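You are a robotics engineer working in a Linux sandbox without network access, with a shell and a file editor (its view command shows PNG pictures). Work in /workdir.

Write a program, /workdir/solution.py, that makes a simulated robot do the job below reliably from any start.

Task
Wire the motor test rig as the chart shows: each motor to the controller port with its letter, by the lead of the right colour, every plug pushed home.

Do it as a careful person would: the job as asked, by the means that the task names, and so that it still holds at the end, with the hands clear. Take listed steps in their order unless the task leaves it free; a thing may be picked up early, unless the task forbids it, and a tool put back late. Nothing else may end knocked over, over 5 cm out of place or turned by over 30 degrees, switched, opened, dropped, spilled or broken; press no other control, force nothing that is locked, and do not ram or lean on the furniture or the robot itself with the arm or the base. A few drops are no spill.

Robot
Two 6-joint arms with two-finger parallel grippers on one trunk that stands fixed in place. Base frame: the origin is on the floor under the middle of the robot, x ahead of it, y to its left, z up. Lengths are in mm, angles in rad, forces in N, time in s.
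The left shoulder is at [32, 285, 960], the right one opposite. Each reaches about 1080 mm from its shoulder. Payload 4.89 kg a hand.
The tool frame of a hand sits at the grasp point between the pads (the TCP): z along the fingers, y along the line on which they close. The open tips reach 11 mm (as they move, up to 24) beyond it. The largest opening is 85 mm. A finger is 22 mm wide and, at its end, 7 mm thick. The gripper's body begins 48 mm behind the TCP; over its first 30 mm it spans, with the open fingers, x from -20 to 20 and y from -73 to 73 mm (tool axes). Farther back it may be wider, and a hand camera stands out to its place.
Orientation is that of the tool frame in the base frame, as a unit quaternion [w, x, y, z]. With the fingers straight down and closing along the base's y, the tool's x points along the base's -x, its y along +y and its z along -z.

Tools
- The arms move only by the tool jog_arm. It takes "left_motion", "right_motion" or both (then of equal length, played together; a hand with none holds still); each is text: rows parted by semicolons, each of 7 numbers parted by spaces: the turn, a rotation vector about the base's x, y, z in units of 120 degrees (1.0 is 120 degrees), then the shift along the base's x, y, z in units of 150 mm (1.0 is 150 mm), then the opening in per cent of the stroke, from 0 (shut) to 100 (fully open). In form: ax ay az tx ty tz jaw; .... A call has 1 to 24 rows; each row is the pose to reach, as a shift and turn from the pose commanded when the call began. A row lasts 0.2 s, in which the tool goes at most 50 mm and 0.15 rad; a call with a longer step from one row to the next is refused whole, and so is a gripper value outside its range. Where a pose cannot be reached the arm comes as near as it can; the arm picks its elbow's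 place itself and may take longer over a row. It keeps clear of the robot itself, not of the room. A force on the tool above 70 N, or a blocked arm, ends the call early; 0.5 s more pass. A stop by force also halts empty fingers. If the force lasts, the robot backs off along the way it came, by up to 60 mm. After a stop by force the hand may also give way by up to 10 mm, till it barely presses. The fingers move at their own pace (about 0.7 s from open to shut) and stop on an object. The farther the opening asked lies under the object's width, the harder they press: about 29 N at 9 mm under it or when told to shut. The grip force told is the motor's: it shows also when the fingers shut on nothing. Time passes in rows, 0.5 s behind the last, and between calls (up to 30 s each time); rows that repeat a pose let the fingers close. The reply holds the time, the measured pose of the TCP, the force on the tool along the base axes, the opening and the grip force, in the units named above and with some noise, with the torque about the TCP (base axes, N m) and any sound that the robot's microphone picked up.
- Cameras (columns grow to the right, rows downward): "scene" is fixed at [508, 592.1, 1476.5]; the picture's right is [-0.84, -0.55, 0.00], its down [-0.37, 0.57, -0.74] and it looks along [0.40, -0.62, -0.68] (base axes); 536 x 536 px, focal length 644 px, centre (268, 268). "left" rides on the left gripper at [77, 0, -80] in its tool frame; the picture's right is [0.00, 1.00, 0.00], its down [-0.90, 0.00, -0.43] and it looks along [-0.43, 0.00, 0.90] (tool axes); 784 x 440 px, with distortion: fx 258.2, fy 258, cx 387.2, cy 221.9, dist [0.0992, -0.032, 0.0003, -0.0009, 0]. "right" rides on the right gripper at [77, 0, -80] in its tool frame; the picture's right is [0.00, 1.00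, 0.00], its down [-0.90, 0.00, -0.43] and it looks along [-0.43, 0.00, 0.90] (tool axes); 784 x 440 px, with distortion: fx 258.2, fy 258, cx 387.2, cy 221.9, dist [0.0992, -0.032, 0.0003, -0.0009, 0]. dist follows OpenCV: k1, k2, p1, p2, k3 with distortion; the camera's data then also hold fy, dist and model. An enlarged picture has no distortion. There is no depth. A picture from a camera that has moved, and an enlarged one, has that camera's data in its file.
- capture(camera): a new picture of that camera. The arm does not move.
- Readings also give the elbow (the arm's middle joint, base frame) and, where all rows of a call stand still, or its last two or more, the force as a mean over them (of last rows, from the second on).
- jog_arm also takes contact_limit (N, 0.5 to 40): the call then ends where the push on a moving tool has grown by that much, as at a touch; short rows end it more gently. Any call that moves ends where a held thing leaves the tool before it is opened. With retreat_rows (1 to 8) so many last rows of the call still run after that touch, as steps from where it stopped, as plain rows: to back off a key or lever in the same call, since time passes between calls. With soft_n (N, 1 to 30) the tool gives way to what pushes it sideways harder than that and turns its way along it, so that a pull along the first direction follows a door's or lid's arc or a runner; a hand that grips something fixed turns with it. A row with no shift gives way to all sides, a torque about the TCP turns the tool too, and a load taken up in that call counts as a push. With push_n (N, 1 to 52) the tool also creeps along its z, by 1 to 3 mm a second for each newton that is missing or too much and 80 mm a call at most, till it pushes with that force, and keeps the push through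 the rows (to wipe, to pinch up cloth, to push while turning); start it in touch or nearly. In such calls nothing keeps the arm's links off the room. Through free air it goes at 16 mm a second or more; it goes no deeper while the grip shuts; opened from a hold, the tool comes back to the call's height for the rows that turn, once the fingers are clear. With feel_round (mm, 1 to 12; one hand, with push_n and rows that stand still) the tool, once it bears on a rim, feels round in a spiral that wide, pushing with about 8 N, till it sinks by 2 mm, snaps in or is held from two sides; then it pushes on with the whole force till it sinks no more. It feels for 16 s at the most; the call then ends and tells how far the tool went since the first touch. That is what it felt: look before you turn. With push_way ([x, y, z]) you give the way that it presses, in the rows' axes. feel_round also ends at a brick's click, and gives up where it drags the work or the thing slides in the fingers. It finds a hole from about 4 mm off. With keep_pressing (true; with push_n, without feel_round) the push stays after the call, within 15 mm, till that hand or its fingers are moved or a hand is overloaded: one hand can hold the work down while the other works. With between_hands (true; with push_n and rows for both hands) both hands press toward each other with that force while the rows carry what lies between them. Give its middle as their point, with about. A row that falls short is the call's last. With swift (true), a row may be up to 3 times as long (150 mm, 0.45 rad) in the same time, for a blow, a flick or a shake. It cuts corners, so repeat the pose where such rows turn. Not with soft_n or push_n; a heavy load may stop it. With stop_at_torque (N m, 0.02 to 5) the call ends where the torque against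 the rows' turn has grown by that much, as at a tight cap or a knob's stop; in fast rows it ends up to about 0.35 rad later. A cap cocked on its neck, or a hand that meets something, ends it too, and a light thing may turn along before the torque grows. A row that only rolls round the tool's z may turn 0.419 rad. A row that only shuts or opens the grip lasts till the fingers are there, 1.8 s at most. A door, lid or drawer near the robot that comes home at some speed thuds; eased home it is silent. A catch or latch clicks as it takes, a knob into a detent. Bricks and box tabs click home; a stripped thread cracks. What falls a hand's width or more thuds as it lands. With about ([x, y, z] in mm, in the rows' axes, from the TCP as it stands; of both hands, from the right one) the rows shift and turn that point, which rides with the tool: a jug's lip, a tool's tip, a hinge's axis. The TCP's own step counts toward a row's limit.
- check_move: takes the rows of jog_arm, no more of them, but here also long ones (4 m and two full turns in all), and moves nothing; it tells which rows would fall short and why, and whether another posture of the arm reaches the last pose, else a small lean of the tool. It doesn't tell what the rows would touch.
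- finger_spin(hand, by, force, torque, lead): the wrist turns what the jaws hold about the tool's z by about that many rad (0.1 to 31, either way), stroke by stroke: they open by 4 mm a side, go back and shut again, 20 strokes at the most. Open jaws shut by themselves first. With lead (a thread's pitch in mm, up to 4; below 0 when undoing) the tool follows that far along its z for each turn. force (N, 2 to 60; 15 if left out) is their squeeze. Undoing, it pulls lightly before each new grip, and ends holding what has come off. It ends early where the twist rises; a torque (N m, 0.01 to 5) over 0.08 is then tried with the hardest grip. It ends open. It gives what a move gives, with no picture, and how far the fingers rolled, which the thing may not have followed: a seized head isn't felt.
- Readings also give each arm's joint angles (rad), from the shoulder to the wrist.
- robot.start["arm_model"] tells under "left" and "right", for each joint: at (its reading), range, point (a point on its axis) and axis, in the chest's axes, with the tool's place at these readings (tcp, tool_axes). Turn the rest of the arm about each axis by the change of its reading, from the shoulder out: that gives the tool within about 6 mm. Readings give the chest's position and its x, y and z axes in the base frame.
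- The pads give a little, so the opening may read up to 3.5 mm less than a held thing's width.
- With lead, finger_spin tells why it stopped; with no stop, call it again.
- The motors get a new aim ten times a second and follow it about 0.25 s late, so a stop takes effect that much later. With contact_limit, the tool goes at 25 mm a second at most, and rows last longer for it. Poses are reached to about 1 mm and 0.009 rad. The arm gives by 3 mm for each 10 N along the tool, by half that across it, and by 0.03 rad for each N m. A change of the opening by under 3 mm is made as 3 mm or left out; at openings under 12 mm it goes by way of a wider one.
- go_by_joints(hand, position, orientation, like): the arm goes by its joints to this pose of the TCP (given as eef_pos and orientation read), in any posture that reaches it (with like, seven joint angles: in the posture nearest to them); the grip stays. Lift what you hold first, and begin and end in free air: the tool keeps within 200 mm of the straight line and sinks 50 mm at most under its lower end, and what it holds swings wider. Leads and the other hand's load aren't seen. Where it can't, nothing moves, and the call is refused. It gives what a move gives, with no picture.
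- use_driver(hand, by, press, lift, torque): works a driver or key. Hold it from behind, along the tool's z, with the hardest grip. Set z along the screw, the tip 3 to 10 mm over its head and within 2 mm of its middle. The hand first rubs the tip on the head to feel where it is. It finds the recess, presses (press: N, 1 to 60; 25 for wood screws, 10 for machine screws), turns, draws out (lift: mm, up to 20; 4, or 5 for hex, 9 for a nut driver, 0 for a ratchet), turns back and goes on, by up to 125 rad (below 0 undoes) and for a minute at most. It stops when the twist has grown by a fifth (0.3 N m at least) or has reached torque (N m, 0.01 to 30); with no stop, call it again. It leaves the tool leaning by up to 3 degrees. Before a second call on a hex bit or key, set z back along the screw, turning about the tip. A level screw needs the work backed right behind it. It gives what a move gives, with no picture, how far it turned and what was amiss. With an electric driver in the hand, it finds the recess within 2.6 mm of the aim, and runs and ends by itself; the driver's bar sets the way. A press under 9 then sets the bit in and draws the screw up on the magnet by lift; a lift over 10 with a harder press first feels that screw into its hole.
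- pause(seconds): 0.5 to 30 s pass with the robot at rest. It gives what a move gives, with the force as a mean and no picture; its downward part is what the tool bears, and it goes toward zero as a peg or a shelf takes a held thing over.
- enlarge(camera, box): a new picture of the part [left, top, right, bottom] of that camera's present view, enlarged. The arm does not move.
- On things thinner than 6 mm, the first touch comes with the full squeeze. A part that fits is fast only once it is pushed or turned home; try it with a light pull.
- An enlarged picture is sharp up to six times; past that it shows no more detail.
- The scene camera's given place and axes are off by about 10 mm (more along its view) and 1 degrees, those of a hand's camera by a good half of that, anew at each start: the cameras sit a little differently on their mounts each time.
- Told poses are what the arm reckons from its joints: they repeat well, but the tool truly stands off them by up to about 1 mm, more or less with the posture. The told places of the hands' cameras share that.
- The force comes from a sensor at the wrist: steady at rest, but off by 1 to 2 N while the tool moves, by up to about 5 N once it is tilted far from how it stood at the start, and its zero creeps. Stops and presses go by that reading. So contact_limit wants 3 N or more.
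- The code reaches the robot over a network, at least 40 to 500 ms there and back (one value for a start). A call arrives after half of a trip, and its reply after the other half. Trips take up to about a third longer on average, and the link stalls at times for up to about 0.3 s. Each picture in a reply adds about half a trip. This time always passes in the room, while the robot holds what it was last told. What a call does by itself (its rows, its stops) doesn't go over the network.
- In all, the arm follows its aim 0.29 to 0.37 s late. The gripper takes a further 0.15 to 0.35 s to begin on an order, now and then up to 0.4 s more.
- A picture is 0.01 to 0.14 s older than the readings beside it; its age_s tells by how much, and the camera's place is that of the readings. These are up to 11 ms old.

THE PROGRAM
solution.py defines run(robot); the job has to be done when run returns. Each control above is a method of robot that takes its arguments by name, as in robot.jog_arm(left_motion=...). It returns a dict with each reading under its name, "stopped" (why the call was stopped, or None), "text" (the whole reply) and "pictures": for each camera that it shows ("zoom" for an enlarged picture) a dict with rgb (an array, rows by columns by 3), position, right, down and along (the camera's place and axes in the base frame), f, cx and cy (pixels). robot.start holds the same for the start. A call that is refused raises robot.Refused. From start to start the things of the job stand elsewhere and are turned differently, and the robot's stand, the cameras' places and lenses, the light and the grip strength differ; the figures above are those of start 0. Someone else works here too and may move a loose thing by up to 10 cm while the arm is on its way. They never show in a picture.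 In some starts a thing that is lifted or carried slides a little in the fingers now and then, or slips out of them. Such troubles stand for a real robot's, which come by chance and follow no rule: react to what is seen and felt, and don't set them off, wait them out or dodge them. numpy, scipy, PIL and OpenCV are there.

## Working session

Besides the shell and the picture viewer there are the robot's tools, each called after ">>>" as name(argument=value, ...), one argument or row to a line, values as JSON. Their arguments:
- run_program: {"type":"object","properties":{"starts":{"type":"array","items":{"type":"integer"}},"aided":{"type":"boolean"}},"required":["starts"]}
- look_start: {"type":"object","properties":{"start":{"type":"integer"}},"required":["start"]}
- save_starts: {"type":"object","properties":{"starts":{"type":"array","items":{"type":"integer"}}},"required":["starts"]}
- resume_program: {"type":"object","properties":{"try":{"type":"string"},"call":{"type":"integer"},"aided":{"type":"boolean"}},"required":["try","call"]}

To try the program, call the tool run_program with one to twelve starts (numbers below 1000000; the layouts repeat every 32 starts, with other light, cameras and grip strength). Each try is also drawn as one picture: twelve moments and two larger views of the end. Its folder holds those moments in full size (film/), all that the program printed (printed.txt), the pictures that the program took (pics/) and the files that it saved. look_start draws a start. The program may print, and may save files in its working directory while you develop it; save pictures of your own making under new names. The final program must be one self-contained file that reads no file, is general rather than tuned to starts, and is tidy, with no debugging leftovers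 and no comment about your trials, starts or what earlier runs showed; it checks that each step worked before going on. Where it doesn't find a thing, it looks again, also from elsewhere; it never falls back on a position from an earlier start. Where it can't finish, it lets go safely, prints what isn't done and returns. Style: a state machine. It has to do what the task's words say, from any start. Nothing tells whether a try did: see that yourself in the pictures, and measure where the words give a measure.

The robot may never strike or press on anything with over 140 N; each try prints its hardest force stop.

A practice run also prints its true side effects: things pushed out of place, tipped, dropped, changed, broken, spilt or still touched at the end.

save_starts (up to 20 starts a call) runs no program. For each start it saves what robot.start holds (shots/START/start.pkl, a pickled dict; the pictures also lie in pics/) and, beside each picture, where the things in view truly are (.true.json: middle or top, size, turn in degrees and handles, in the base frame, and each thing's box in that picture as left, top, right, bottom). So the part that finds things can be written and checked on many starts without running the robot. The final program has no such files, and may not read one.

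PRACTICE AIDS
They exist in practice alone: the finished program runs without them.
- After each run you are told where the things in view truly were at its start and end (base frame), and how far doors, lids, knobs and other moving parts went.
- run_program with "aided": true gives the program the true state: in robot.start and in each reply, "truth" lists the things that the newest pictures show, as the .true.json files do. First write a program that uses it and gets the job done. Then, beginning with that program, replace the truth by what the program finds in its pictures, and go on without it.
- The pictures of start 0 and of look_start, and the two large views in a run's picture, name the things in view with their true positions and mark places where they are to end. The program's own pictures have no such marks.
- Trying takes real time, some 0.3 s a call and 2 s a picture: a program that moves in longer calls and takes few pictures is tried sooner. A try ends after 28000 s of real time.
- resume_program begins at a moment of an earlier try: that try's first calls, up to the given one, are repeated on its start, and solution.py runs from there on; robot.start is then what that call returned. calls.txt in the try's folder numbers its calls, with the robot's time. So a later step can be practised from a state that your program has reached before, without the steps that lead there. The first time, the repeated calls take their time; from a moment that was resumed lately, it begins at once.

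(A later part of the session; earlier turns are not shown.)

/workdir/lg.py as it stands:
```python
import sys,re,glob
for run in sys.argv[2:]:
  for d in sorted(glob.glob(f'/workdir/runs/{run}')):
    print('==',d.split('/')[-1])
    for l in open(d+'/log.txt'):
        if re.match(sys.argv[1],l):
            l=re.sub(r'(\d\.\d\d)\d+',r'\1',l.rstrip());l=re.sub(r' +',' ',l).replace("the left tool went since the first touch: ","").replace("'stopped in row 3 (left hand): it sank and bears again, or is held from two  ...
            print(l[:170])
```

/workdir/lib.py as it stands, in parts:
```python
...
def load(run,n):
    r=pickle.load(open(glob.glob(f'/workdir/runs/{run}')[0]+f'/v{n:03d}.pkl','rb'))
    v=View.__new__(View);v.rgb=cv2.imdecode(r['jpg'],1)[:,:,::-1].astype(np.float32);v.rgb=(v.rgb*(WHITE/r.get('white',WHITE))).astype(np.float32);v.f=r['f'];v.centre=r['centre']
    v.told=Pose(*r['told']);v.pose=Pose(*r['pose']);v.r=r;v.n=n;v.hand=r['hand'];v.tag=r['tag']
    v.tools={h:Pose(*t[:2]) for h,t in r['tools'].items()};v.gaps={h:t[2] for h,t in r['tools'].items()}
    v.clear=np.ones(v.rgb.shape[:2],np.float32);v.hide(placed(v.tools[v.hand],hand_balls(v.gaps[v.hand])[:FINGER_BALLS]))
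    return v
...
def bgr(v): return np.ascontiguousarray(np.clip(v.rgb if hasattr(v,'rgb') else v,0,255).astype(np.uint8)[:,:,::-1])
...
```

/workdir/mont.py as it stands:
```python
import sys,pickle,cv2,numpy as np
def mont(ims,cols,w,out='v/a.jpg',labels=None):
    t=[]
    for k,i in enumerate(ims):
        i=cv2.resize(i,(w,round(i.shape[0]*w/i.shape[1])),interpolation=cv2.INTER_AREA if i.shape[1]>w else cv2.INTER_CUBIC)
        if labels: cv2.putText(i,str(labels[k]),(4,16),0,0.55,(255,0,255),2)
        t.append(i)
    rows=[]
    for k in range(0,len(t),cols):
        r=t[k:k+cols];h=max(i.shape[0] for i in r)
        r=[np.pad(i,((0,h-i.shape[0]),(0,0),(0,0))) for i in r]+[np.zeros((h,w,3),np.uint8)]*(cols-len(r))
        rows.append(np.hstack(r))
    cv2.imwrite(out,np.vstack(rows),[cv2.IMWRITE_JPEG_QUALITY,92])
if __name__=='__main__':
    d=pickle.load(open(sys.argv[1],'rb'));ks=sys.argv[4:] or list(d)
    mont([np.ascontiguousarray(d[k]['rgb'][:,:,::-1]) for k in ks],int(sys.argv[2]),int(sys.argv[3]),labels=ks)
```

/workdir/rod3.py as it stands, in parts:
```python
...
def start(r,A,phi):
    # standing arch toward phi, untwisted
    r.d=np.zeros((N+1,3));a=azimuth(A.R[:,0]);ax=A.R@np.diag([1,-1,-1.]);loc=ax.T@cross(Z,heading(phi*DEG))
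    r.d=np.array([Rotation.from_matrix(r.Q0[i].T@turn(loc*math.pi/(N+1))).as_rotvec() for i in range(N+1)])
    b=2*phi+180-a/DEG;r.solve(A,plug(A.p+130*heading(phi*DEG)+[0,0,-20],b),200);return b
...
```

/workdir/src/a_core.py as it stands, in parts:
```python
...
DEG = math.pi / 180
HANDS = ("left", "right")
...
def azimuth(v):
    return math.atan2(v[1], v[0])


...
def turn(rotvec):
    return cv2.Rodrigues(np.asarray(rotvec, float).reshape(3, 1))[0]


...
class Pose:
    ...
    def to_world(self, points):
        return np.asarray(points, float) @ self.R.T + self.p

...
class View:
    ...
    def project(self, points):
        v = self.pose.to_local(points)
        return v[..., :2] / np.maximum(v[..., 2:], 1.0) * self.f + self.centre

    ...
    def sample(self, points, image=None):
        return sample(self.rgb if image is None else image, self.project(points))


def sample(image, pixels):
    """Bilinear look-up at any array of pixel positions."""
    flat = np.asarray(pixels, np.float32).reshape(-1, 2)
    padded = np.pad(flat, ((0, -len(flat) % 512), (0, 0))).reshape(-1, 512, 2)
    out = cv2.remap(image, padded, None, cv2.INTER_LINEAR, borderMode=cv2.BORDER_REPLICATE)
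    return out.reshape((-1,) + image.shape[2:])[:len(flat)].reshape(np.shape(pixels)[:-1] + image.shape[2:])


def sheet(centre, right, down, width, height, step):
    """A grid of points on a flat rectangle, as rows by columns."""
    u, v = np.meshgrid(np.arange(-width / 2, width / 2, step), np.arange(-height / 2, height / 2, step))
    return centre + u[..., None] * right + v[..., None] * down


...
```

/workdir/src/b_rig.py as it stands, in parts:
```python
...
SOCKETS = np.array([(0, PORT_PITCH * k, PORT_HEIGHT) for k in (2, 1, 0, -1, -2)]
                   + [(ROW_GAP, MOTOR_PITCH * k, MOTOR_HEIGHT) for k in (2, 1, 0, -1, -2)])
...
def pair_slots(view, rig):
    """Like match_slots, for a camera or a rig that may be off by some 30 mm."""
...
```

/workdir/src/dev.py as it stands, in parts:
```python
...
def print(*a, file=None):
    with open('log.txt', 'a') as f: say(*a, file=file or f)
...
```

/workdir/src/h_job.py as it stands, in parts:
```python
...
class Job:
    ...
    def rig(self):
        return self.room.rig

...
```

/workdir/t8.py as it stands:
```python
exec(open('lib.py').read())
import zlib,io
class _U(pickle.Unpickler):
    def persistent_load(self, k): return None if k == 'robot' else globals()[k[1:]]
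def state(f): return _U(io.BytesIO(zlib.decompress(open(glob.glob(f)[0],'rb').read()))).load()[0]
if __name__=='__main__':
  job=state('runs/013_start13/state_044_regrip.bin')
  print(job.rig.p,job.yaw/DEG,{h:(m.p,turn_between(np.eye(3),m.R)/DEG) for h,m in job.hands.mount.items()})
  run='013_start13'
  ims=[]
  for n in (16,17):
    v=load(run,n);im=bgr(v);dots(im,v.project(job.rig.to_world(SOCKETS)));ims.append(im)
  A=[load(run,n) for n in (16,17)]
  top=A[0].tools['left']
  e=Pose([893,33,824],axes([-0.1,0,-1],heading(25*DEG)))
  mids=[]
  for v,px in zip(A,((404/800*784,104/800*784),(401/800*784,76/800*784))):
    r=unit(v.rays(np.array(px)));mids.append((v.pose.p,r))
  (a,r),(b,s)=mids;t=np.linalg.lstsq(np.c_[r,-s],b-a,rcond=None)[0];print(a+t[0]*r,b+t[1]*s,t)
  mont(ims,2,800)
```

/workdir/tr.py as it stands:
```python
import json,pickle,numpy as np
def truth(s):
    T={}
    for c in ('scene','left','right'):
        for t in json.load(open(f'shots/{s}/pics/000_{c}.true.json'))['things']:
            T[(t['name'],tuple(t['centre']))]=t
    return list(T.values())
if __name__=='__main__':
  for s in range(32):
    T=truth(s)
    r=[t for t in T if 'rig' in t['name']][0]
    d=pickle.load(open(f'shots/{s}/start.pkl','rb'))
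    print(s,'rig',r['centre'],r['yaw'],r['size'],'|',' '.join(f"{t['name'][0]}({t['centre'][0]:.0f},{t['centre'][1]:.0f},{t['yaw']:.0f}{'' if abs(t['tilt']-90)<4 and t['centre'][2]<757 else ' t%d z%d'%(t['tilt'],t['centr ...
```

View /workdir/v/a.jpg

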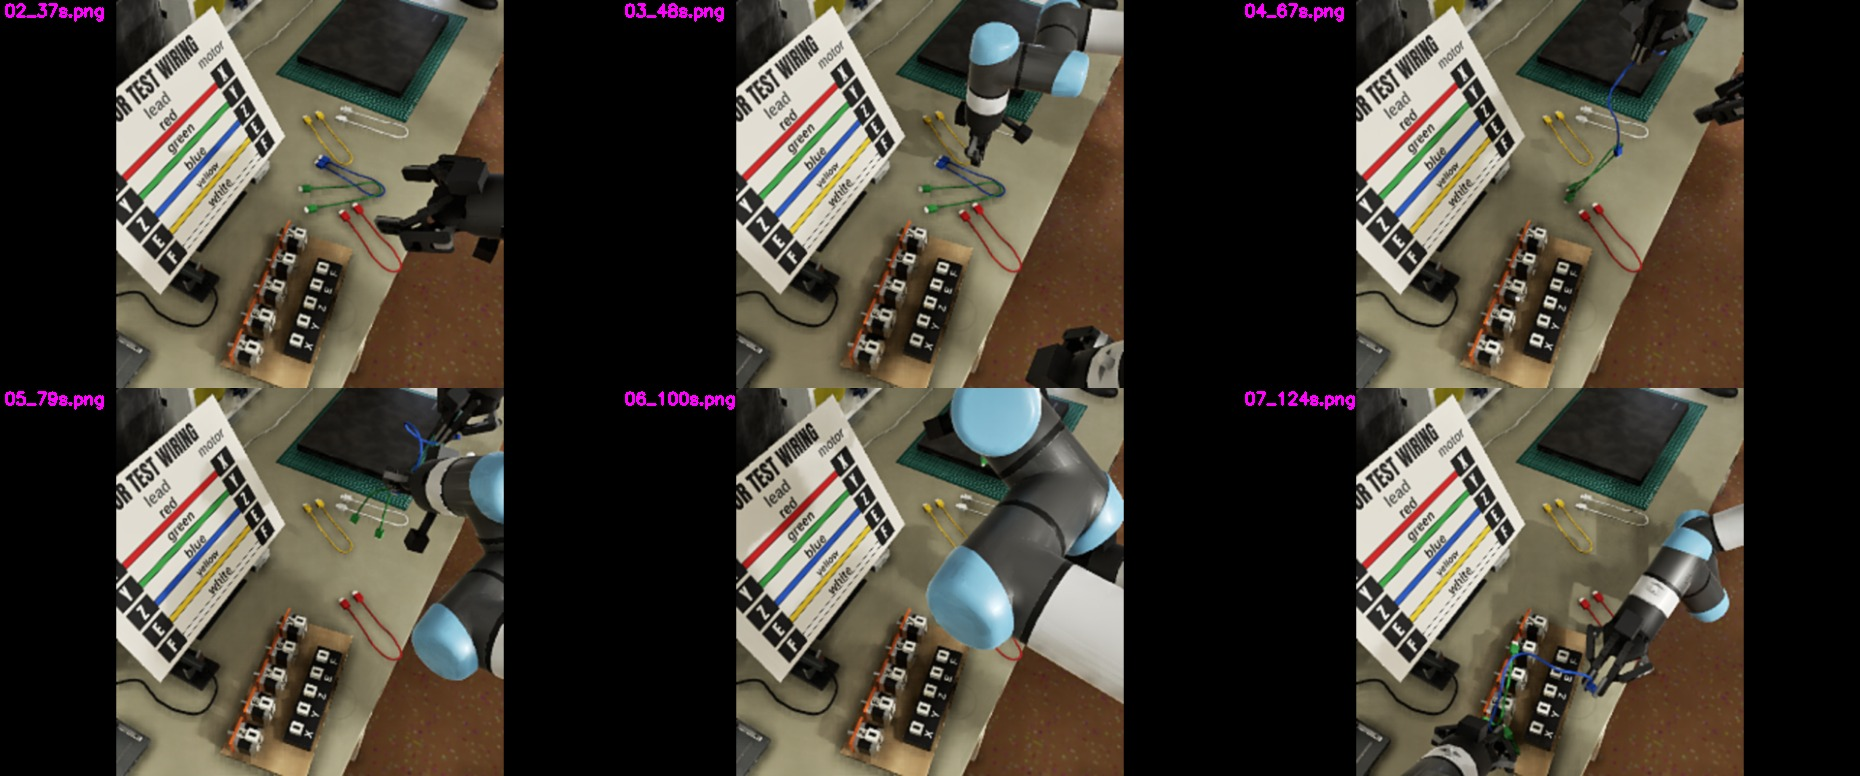

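```bash
cd /workdir && python - <<'E'
exec(open('lib.py').read())
a=bgr(load('024_start20',11));b=bgr(load('024_start20',12));c=bgr(load('024_start20',13))
print(a.shape)
h,w=a.shape[:2]
mont([cv2.resize(a[int(.2*h):int(.62*h),int(.42*w):int(.66*w)],None,fx=3,fy=3,interpolation=cv2.INTER_CUBIC),cv2.resize(c[0:int(.6*h),int(.3*w):int(.66*w)],None,fx=2,fy=2,interpolation=cv2.INTER_CUBIC)],2,700)
E
python tr.py | cut -c1-330
```

```text
(443, 784, 3)
0 rig [799.0, 178.0, 784.0] -82.0 [290.0, 150.0, 66.0] | r(941,54,-6) r(938,20,-6) g(943,-70,-43) g(924,-98,-25) b(813,-136,-3) b(805,-169,-13) y(879,-209,1) y(877,-243,-5) w(822,-273,4) w(824,-307,2)  959.9
1 rig [824.0, 196.0, 784.0] -100.0 [290.0, 150.0, 66.0] | r(890,11,-150) r(876,-20,-37) g(949,-25,-1) g(954,-59,16) b(1025,-142,-11) b(1018,-176,-8) y(887,-210,-10) y(879,-243,-16) w(964,-270,-17) w(958,-303,-4)  960.0
2 rig [706.0, 215.0, 783.0] -91.0 [290.0, 150.0, 66.0] | r(832,65,14) r(840,32,27) g(691,-30,8) g(702,-62,-16) b(874,-27,-5) b(873,-61,-26) y(937,-77,-26) y(920,-107,-84) w(804,-212,-7) w(804,-246,6)  960.0
3 rig [810.0, 187.0, 783.0] -85.0 [290.0, 150.0, 66.0] | r(927,7,-42) r(924,-10,-179 t86 z755) g(949,-69,-113) g(934,-100,-57) b(836,-129,-7) b(832,-163,-4) y(985,-216,23) y(996,-248,17) w(820,-261,1) w(818,-295,-5)  960.1
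4 rig [791.0, 292.0, 783.0] -86.0 [290.0, 150.0, 66.0] | r(918,74,11) r(923,41,12) g(840,20,-17) g(833,-13,-4) b(782,-43,15) b(790,-76,18) y(917,-78,13) y(922,-112,7) w(917,-170,-5) w(918,-204,8)  959.9
5 rig [854.0, 232.0, 784.0] -98.0 [290.0, 150.0, 66.0] | r(1001,140,120) r(991,108,-16) g(1030,27,-11) g(1027,-7,2) b(1035,-82,0) b(1035,-116,4) y(899,-159,21) y(911,-191,24) w(992,-217,-5) w(998,-250,15)  960.0
6 rig [811.0, 161.0, 783.0] -98.0 [290.0, 150.0, 66.0] | r(850,-26,44) r(863,-46,58) g(963,-92,-163) g(967,-126,6) b(823,-206,-99) b(827,-231,-5) y(929,-184,33) y(944,-214,29) w(817,-323,-14) w(806,-355,-12)  959.9
7 rig [896.0, 327.0, 784.0] -94.0 [290.0, 150.0, 66.0] | r(911,124,113) r(893,95,17) g(917,60,49) g(960,-4,-154 t86 z755) b(1035,-62,-104) b(1014,-98,-115) y(879,-119,-23) y(879,-135,-15) w(915,-172,-26) w(906,-205,-8)  960.0
8 rig [715.0, 235.0, 784.0] -80.0 [290.0, 150.0, 66.0] | r(875,143,39) r(879,110,11) g(838,32,5) g(845,-2,18) b(942,-77,-18) b(931,-109,-15) y(876,-154,-25) y(860,-184,-30) w(913,-219,-15) w(908,-252,-2)  960.0
9 rig [844.0, 262.0, 783.0] -90.0 [290.0, 150.0, 66.0] | r(924,52,-55) r(926,23,-167) g(873,-33,-14) g(871,-50,60) b(802,-94,23) b(818,-124,3) y(941,-74,15) y(947,-108,7) w(959,-218,-11) w(956,-252,2)  960.1
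10 rig [786.0, 212.0, 783.0] -93.0 [290.0, 150.0, 66.0] | r(762,30,14) r(772,-2,28) g(831,-60,71) g(805,-137,-80 t97 z763) b(875,-42,-52) b(895,-69,-9) y(971,-184,67) y(960,-214,53) w(967,-273,-39) w(949,-301,-26)  960.2
11 rig [868.0, 272.0, 783.0] -90.0 [290.0, 150.0, 66.0] | r(870,43,-89) r(850,14,147) g(933,-14,-82) g(905,-63,-129 t90 z758) b(1030,-128,-21) b(1020,-160,-11) y(1008,-37,-8) y(1007,-72,112) w(898,-219,14) w(910,-251,27)  960.0
12 rig [830.0, 272.0, 783.0] -102.0 [290.0, 150.0, 66.0] | r(943,52,-17) r(934,19,0) g(971,-24,-24) g(961,-54,-16) b(910,-86,161 t86 z755) b(904,-114,-1) y(1038,-86,-12) y(1032,-119,-22) w(944,-213,-65) w(957,-244,-131)  960.1
13 rig [878.0, 337.0, 783.0] -86.0 [290.0, 150.0, 66.0] | r(1026,148,-6) r(1022,114,8) g(1021,78,1) g(1026,44,14) b(890,-35,-6) b(889,-69,4) y(1024,-61,-162) y(1034,-93,167) w(942,-122,-11) w(937,-155,1)  960.0
14 rig [763.0, 243.0, 784.0] -78.0 [290.0, 150.0, 66.0] | r(879,49,-57) r(861,20,-32) g(927,-40,11) g(934,-73,13) b(816,-101,26) b(819,-135,-4) y(934,-157,-18) y(918,-186,-45) w(750,-221,24) w(768,-250,37)  960.1
15 rig [805.0, 152.0, 784.0] -104.0 [290.0, 150.0, 66.0] | r(971,3,-32) r(955,-27,-35) g(934,-77,-31) g(920,-108,-15) b(1059,-189,10) b(1062,-223,17) y(931,-180,18) y(946,-228,-165 t86 z755) w(847,-314,-10) w(845,-348,3)  959.9
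16 rig [737.0, 233.0, 783.0] -90.0 [290.0, 150.0, 66.0] | r(721,-3,10) r(729,-36,-19) g(835,2,6) g(828,-31,-45) b(854,-73,7) b(860,-107,18) y(937,-164,21) y(947,-196,15) w(838,-264,3) w(843,-297,16)  960.1
17 rig [719.0, 218.0, 783.0] -106.0 [290.0, 150.0, 66.0] | r(692,-5,17) r(705,-37,5) g(868,-47,-7) g(867,-81,6) b(909,-155,27) b(926,-184,36) y(737,-198,18) y(748,-230,14) w(842,-268,155) w(829,-300,-42)  959.8
18 rig [826.0, 279.0, 783.0] -100.0 [290.0, 150.0, 66.0] | r(794,82,16) r(804,50,0) g(966,-7,0) g(970,-40,13) b(995,-112,65) b(1015,-140,29) y(864,-165,13) y(859,-198,-9) w(934,-220,-11) w(928,-253,-9)  960.0
19 rig [865.0, 257.0, 783.0] -97.0 [290.0, 150.0, 66.0] | r(920,43,21) r(931,11,34) g(857,-66,6) g(862,-100,-8) b(1053,-90,14) b(1063,-122,28) y(1039,-173,-123) y(1058,-202,4) w(919,-218,51) w(914,-251,0)  960.2
20 rig [870.0, 262.0, 783.0] -80.0 [290.0, 150.0, 66.0] | r(872,39,-32) r(855,10,-15) g(941,60,116) g(977,19,128) b(981,-59,172) b(979,-76,25) y(1073,-168,-41) y(1055,-196,-14) w(1003,-210,0) w(1006,-244,13)  960.0
21 rig [806.0, 359.0, 783.0] -77.0 [290.0, 150.0, 66.0] | r(951,185,-7) r(946,151,6) g(967,110,-20) g(959,77,-7) b(835,-1,6) b(838,-35,9) y(1040,-40,16) y(1049,-73,20) w(989,-120,41) w(1005,-148,-153)  959.8
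22 rig [807.0, 320.0, 783.0] -89.0 [290.0, 150.0, 66.0] | r(833,105,30) r(849,75,43) g(937,51,23) g(955,22,43) b(965,-69,140) b(977,-101,9) y(895,-97,35) y(892,-131,-2) w(903,-171,1) w(907,-205,14)  960.1Traceback (most recent call last):
  File "/workdir/tr.py", line 11, in <module>
    r=[t for t in T if 'rig' in t['name']][0]
      ~~~~~~~~~~~~~~~~~~~~~~~~~~~~~~~~~~~~^^^
IndexError: list index out of range
```

View /workdir/v/a.jpg

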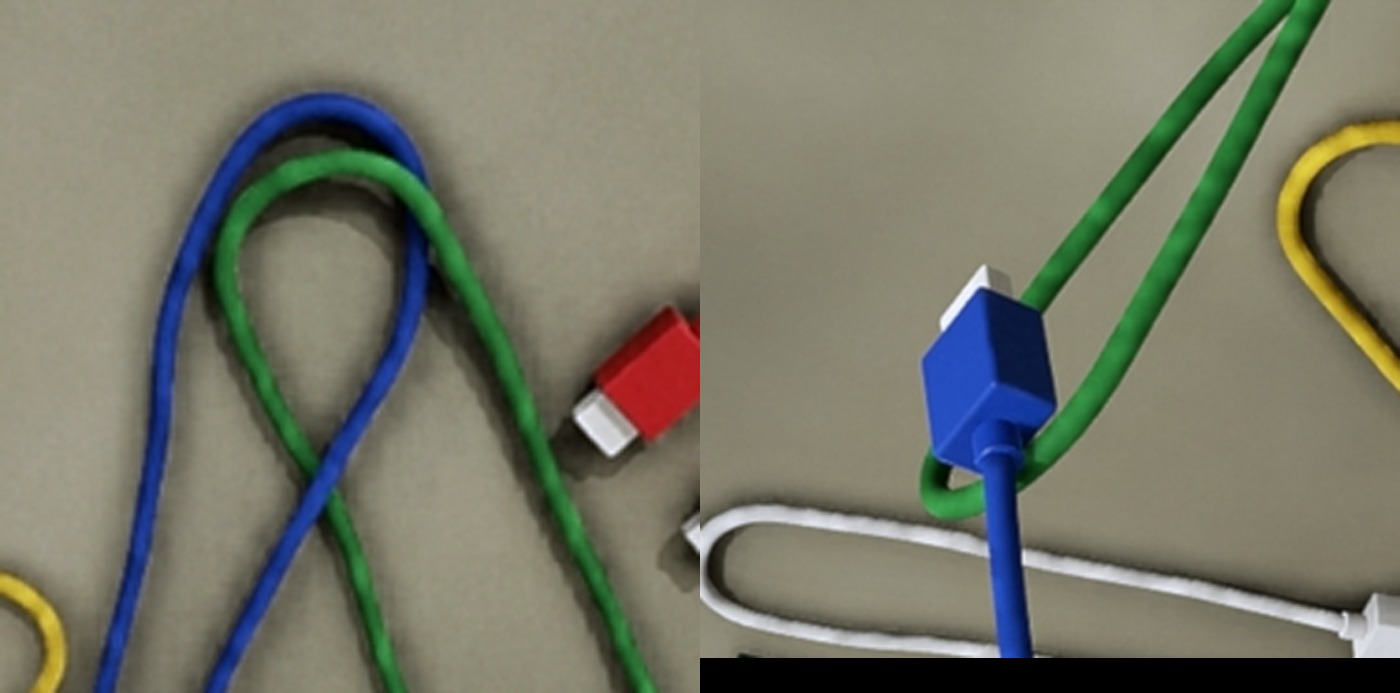

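```bash
cd /workdir && ls runs | tr '\n' ' '; python - <<'E'
exec(open('lib.py').read())
from tr import truth
ims=[]
for s in range(32):
    d=pickle.load(open(f'shots/{s}/start.pkl','rb'))
    p=d['pictures']['scene']
    T=[t for t in truth(s) if 'plug' in t['name']]
    c=np.mean([t['centre'] for t in T],0)
    pts=sheet(np.r_[c[0]-55,c[1]+20,752],-Y,-X,520,380,1.0/0.9)
    v=(pts-p['position'])
    u=np.stack([v@p['right'],v@p['down']],-1)/(v@p['along'])[...,None]*p['f']+[p['cx']-.5,p['cy']-.5]
    ims.append(np.ascontiguousarray(sample(p['rgb'],u)[:,:,::-1]))
mont(ims[:16],4,468,labels=[str(s) for s in range(16)])
os.rename('v/a.jpg','v/b.jpg')
mont(ims[16:],4,468,labels=[str(s) for s in range(16,32)])
E
```

```text
003_start0 004_start0 005_start0 006_start0 007_start13 007_start2 007_start7 008_start13 008_start2 008_start20 008_start7 009_start13 009_start2 010_start13 010_start2 011_start13 012_start13 013_start13 014_start13 015_start13 016_start13 017_start13 018_start13 019_start13 020_start13 021_start13 022_start13 023_start13 024_start13 024_start2 024_start20 024_start5 
```

View /workdir/v/b.jpg

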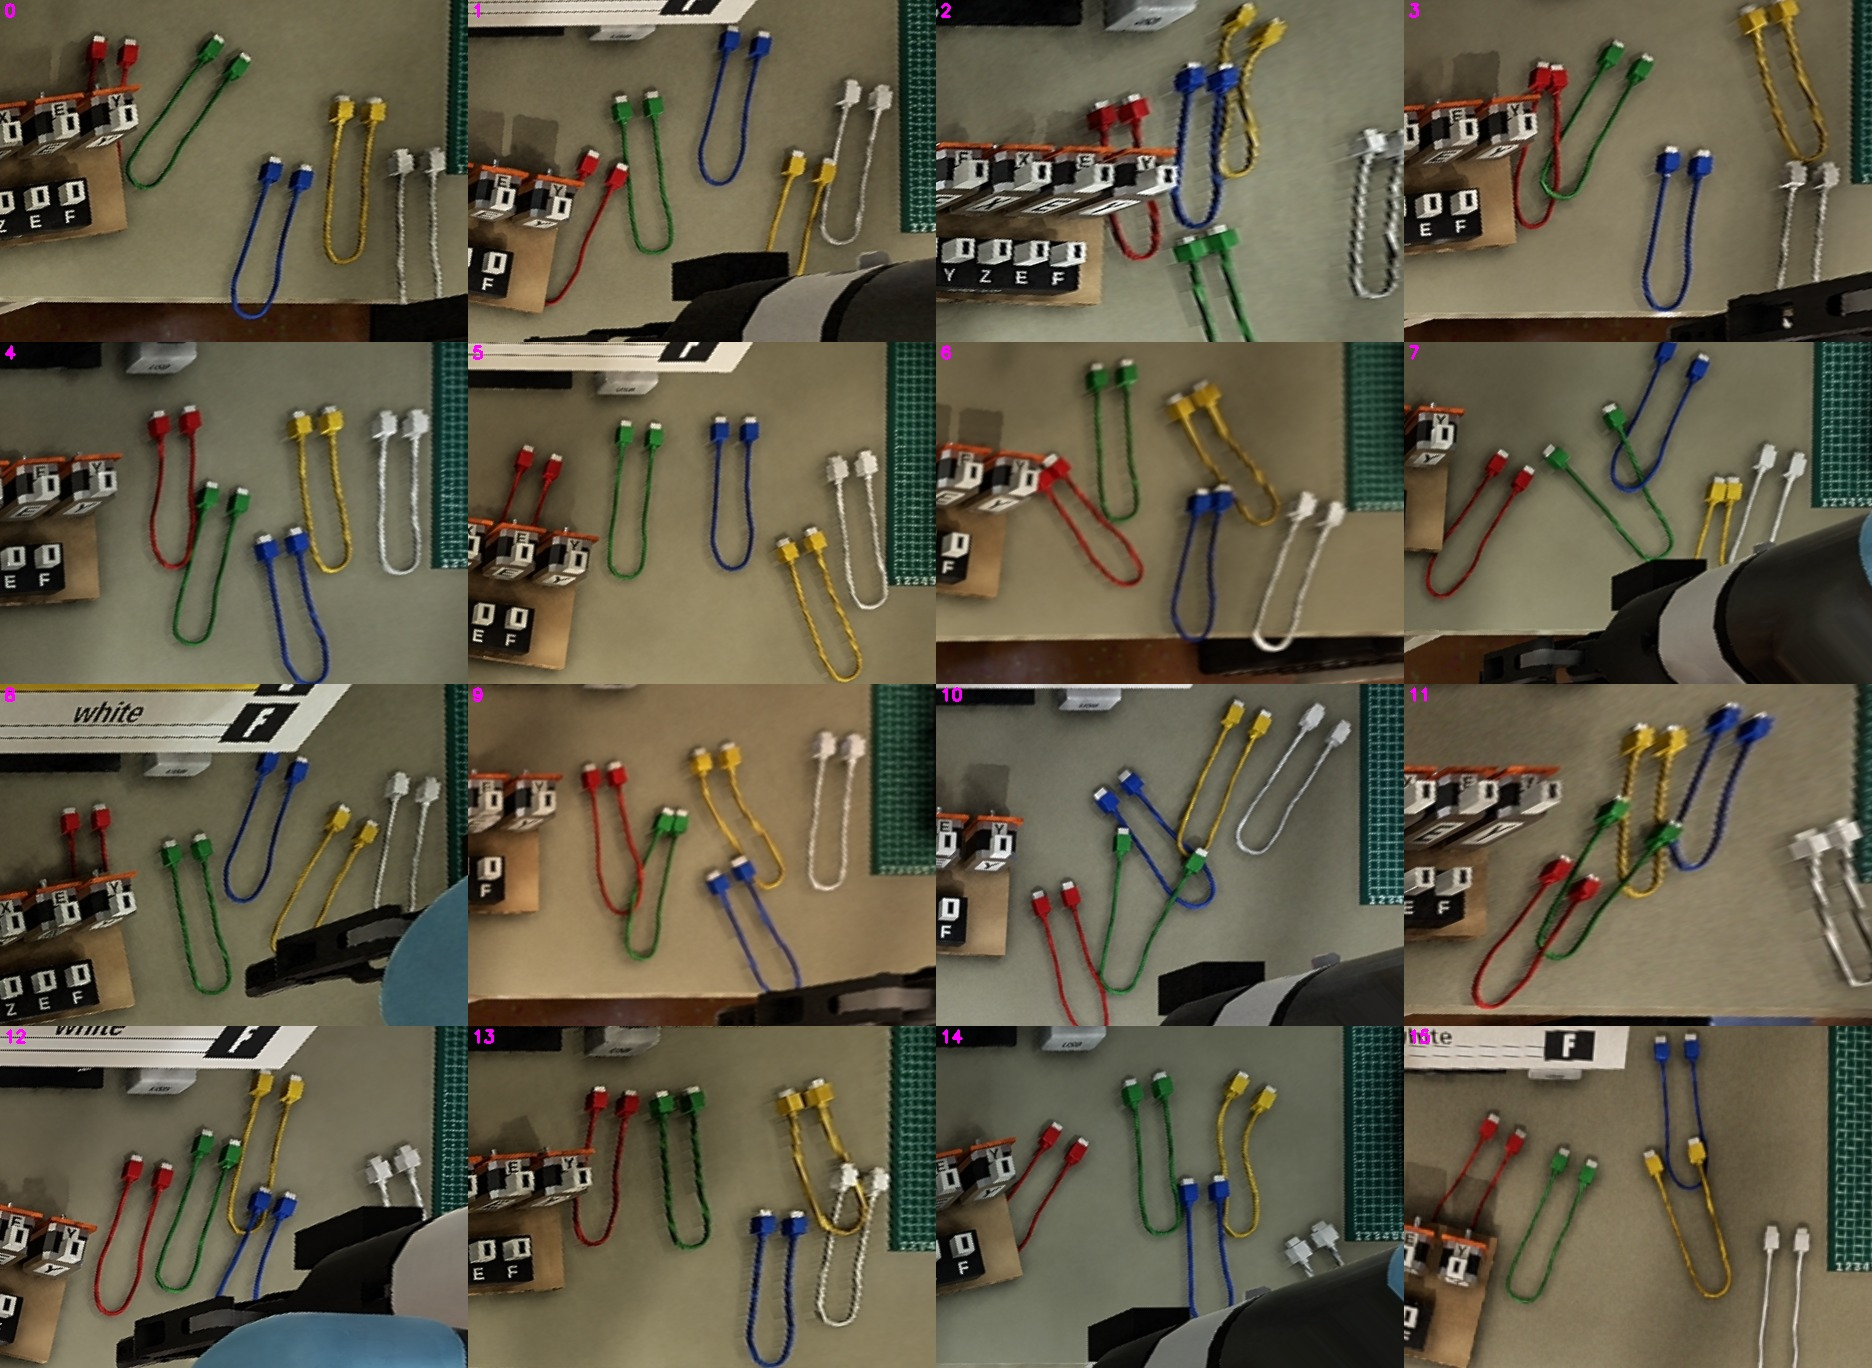

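View /workdir/v/a.jpg

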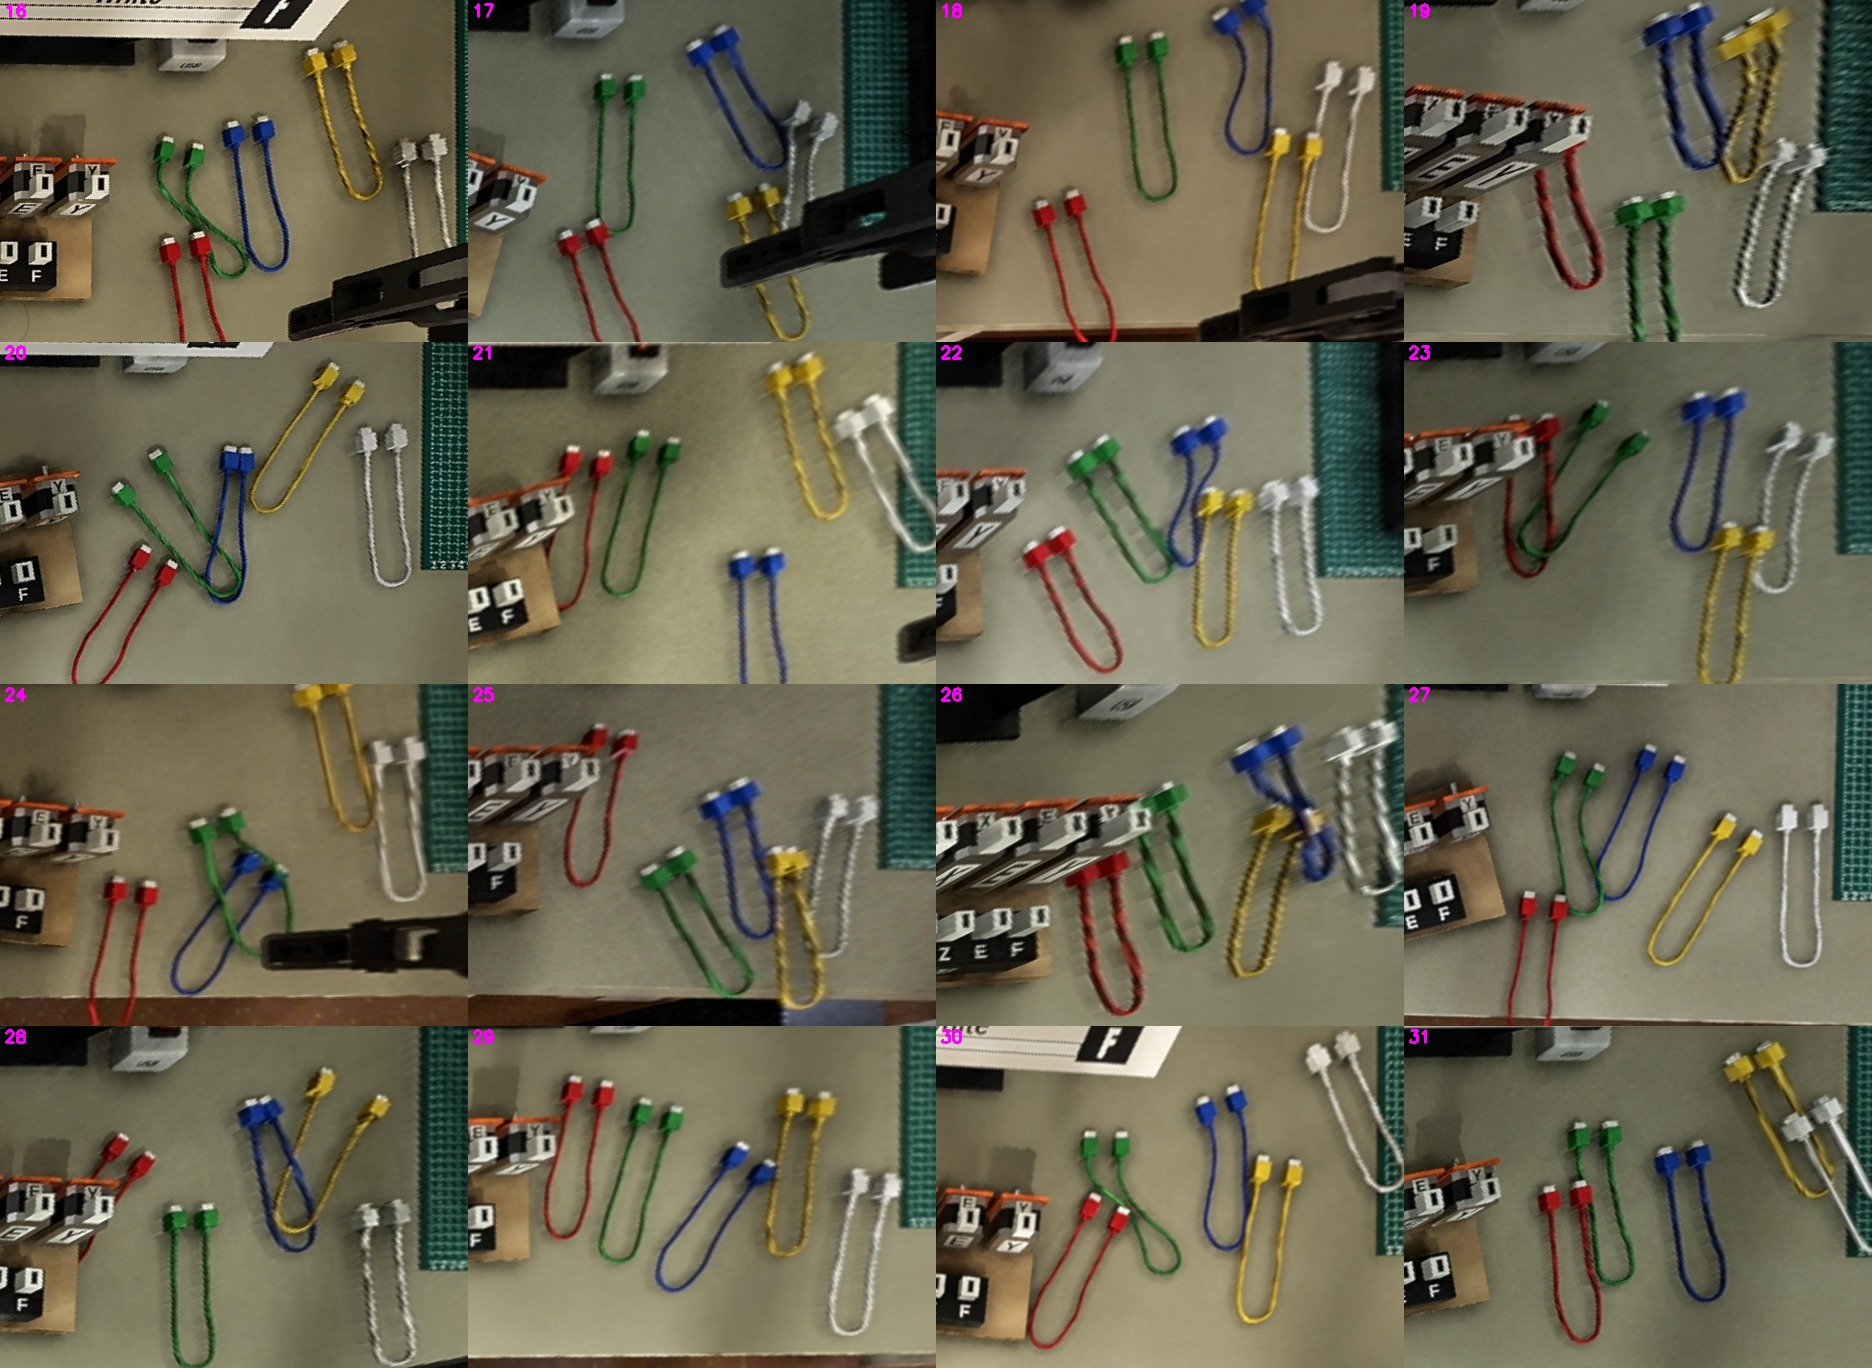

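```bash
cd /workdir && grep -n -- '^--' runs/024_start5/log.txt | tail -4; python - <<'E'
exec(open('lib.py').read())
from tr import truth
for s in (0,1,5,7,8,14,15,21,28,13):
    print(s,[(t['name'],t['centre'],t.get('size'),t.get('tilt')) for t in truth(s) if 'rig' in t['name'] or t['name']=='red lead'])
A=[load('024_start5',n) for n in (3,4,7,8,10,11)]
mont([bgr(v) for v in A],3,640,labels=[f'{v.n} {v.tag}' for v in A])
E
nproc; free -g | head -2
```

```text
66:-- plug_motor yellow call 134 pic 41 t 232.4
73:-- take_second yellow call 145 pic 44 t 258.6
80:-- plug_port yellow call 159 pic 48 t 281.3
88:-- choose_lead yellow call 175 pic 52 t 310.3
0 [('red lead', [849.0, 46.0, 752.0], None, None), ('motor test rig', [799.0, 178.0, 784.0], [290.0, 150.0, 66.0], 0)]
1 [('red lead', [800.0, 34.0, 752.0], None, None), ('motor test rig', [824.0, 196.0, 784.0], [290.0, 150.0, 66.0], 0)]
5 [('red lead', [909.0, 151.0, 752.0], None, None), ('motor test rig', [854.0, 232.0, 784.0], [290.0, 150.0, 66.0], 0)]
7 [('red lead', [824.0, 157.0, 753.0], None, None), ('motor test rig', [896.0, 327.0, 784.0], [290.0, 150.0, 66.0], 0)]
8 [('red lead', [787.0, 115.0, 752.0], None, None), ('motor test rig', [715.0, 235.0, 784.0], [290.0, 150.0, 66.0], 0)]
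14 [('red lead', [793.0, 83.0, 752.0], None, None), ('motor test rig', [763.0, 243.0, 784.0], [290.0, 150.0, 66.0], 0)]
15 [('red lead', [884.0, 33.0, 752.0], None, None), ('motor test rig', [805.0, 152.0, 784.0], [290.0, 150.0, 66.0], 0)]
21 [('red lead', [858.0, 182.0, 752.0], None, None), ('motor test rig', [806.0, 359.0, 783.0], [290.0, 150.0, 66.0], 0)]
28 [('red lead', [806.0, 43.0, 752.0], None, None), ('motor test rig', [768.0, 200.0, 784.0], [290.0, 150.0, 66.0], 0)]
13 [('red lead', [933.0, 142.0, 752.0], None, None), ('motor test rig', [878.0, 337.0, 783.0], [290.0, 150.0, 66.0], 0)]
2
               total        used        free      shared  buff/cache   available
Mem:               3           0           3           0           0           3
```

View /workdir/v/a.jpg

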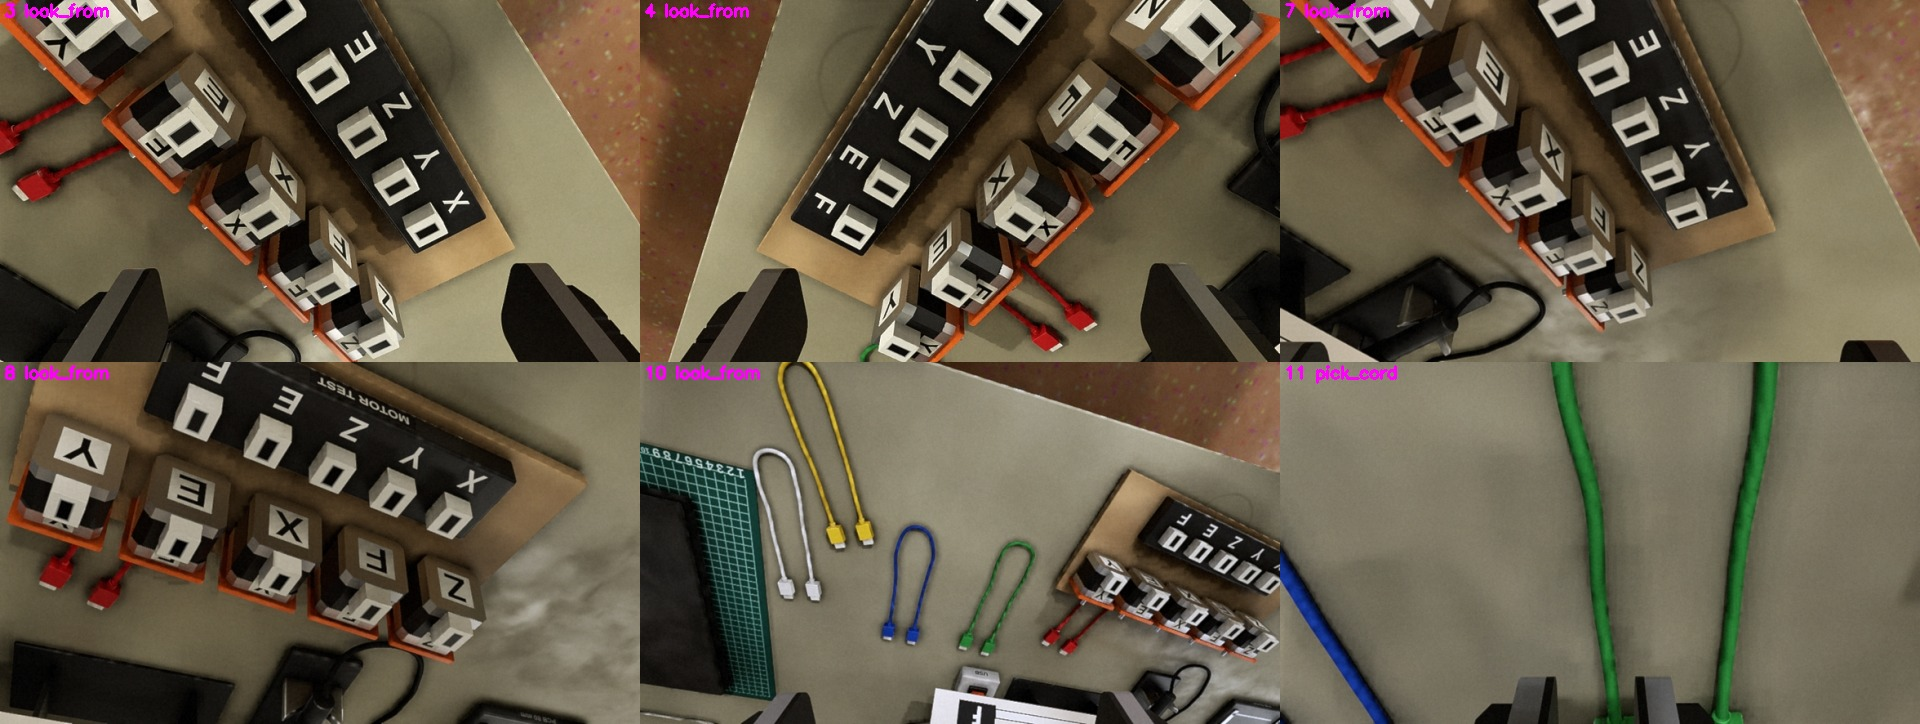

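```bash
cd /workdir && cat > k6.py <<'E'
exec(open('t8.py').read().split("if __name__")[0])
import sys
for run in sys.argv[1:]:
    job=state(f'runs/{run}/state_*_study_chart.bin');rig=job.rig
    views=[load(run,n) for n in range(2,9)]
    for v in views: v.pose=v.told@job.hands.mount[v.hand]
    matches=[(v.hand,v,*pair_slots(v,rig)) for v in views];matches=[m for m in matches if len(m[2])>=5]
    def fr(x): return Pose(x[:3],turn(Z*x[3])@turn([x[16]/100,x[17]/100,0]))
    def misfit(x):
        s=fr(x).to_world(SOCKETS);mount={h: Pose(m[:3], turn(m[3:] / 300)) for h, m in zip(HANDS, x[4:16].reshape(2, 6))};out=[]
        for hand,view,seen,px in matches:
            view.pose=view.told@mount[hand];out.append((view.project(s[seen])-px).ravel()*(1 if hand=='left' else .3))
        return np.concatenate(out+[.15*x[4:16]])
    f=least_squares(misfit,np.r_[rig.p,azimuth(rig.R[:,0]),np.zeros(14)],loss='soft_l1',x_scale='jac')
    print(run,len(matches),rig.p,f.x[:3],'roll,pitch deg',f.x[16:]/100/DEG,'med',np.median(np.abs(f.fun)))
E
python k6.py 024_start5 024_start2 024_start13 024_start20; ls runs/008_start7 | head -30; python lg.py 'pushed|rig' 024_start5
```

```text
024_start5 7 [818.64 237.9  749.45] [818.48 237.04 749.91] roll,pitch deg [-0.68  0.01] med 0.14152941682757075
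024_start2 7 [669.17 216.68 748.43] [669.12 216.75 748.38] roll,pitch deg [0.06 0.06] med 0.1639302857381324
024_start13 7 [842.13 335.3  748.01] [842.13 335.25 748.04] roll,pitch deg [-0.03  0.  ] med 0.09402393296063494
024_start20 7 [834.57 255.7  749.65] [834.6  255.94 749.53] roll,pitch deg [ 0.15 -0.06] med 0.11060132891336139
calls.txt
film
film.png
moves.txt
pics
printed.txt
solution.py
v001.pkl
v002.pkl
v003.pkl
v004.pkl
v005.pkl
v006.pkl
v007.pkl
v008.pkl
== 024_start5
rig [ 2.85 -0.71 0. ] 0.0 [9]
pushed [-0.71 0.3 -1.26] [-5.9 0.5 5.5] ['[-0.5, 1.1, -9.1]', 'heard: snap', sank]
rig [-4. -0.03 0. ] 0.72 [0 1 2 3 4 5 8]
pushed [ 1.38 0.21 -3.5 ] [-0.1 -3.7 2.7] ['[-2.5, 0.6, -12.3]', 'heard: snap', sank]
rig [ 2.94 -0.25 0. ] -0.08 [3 4 8]
pushed [-2.08 0.94 -2.79] [-5.3 0. 4.7] ['[-2.0, 2.4, -11.4]', 'heard: snap', sank]
rig [-1.34 1.19 0. ] 0.01 [0 2 3 4 5 7]
pushed [ 1.02 -0.32 -4.44] [-4.1 -1.6 7.9] ['[-3.0, 0.6, -13.5]', 'heard: snap', sank]
```

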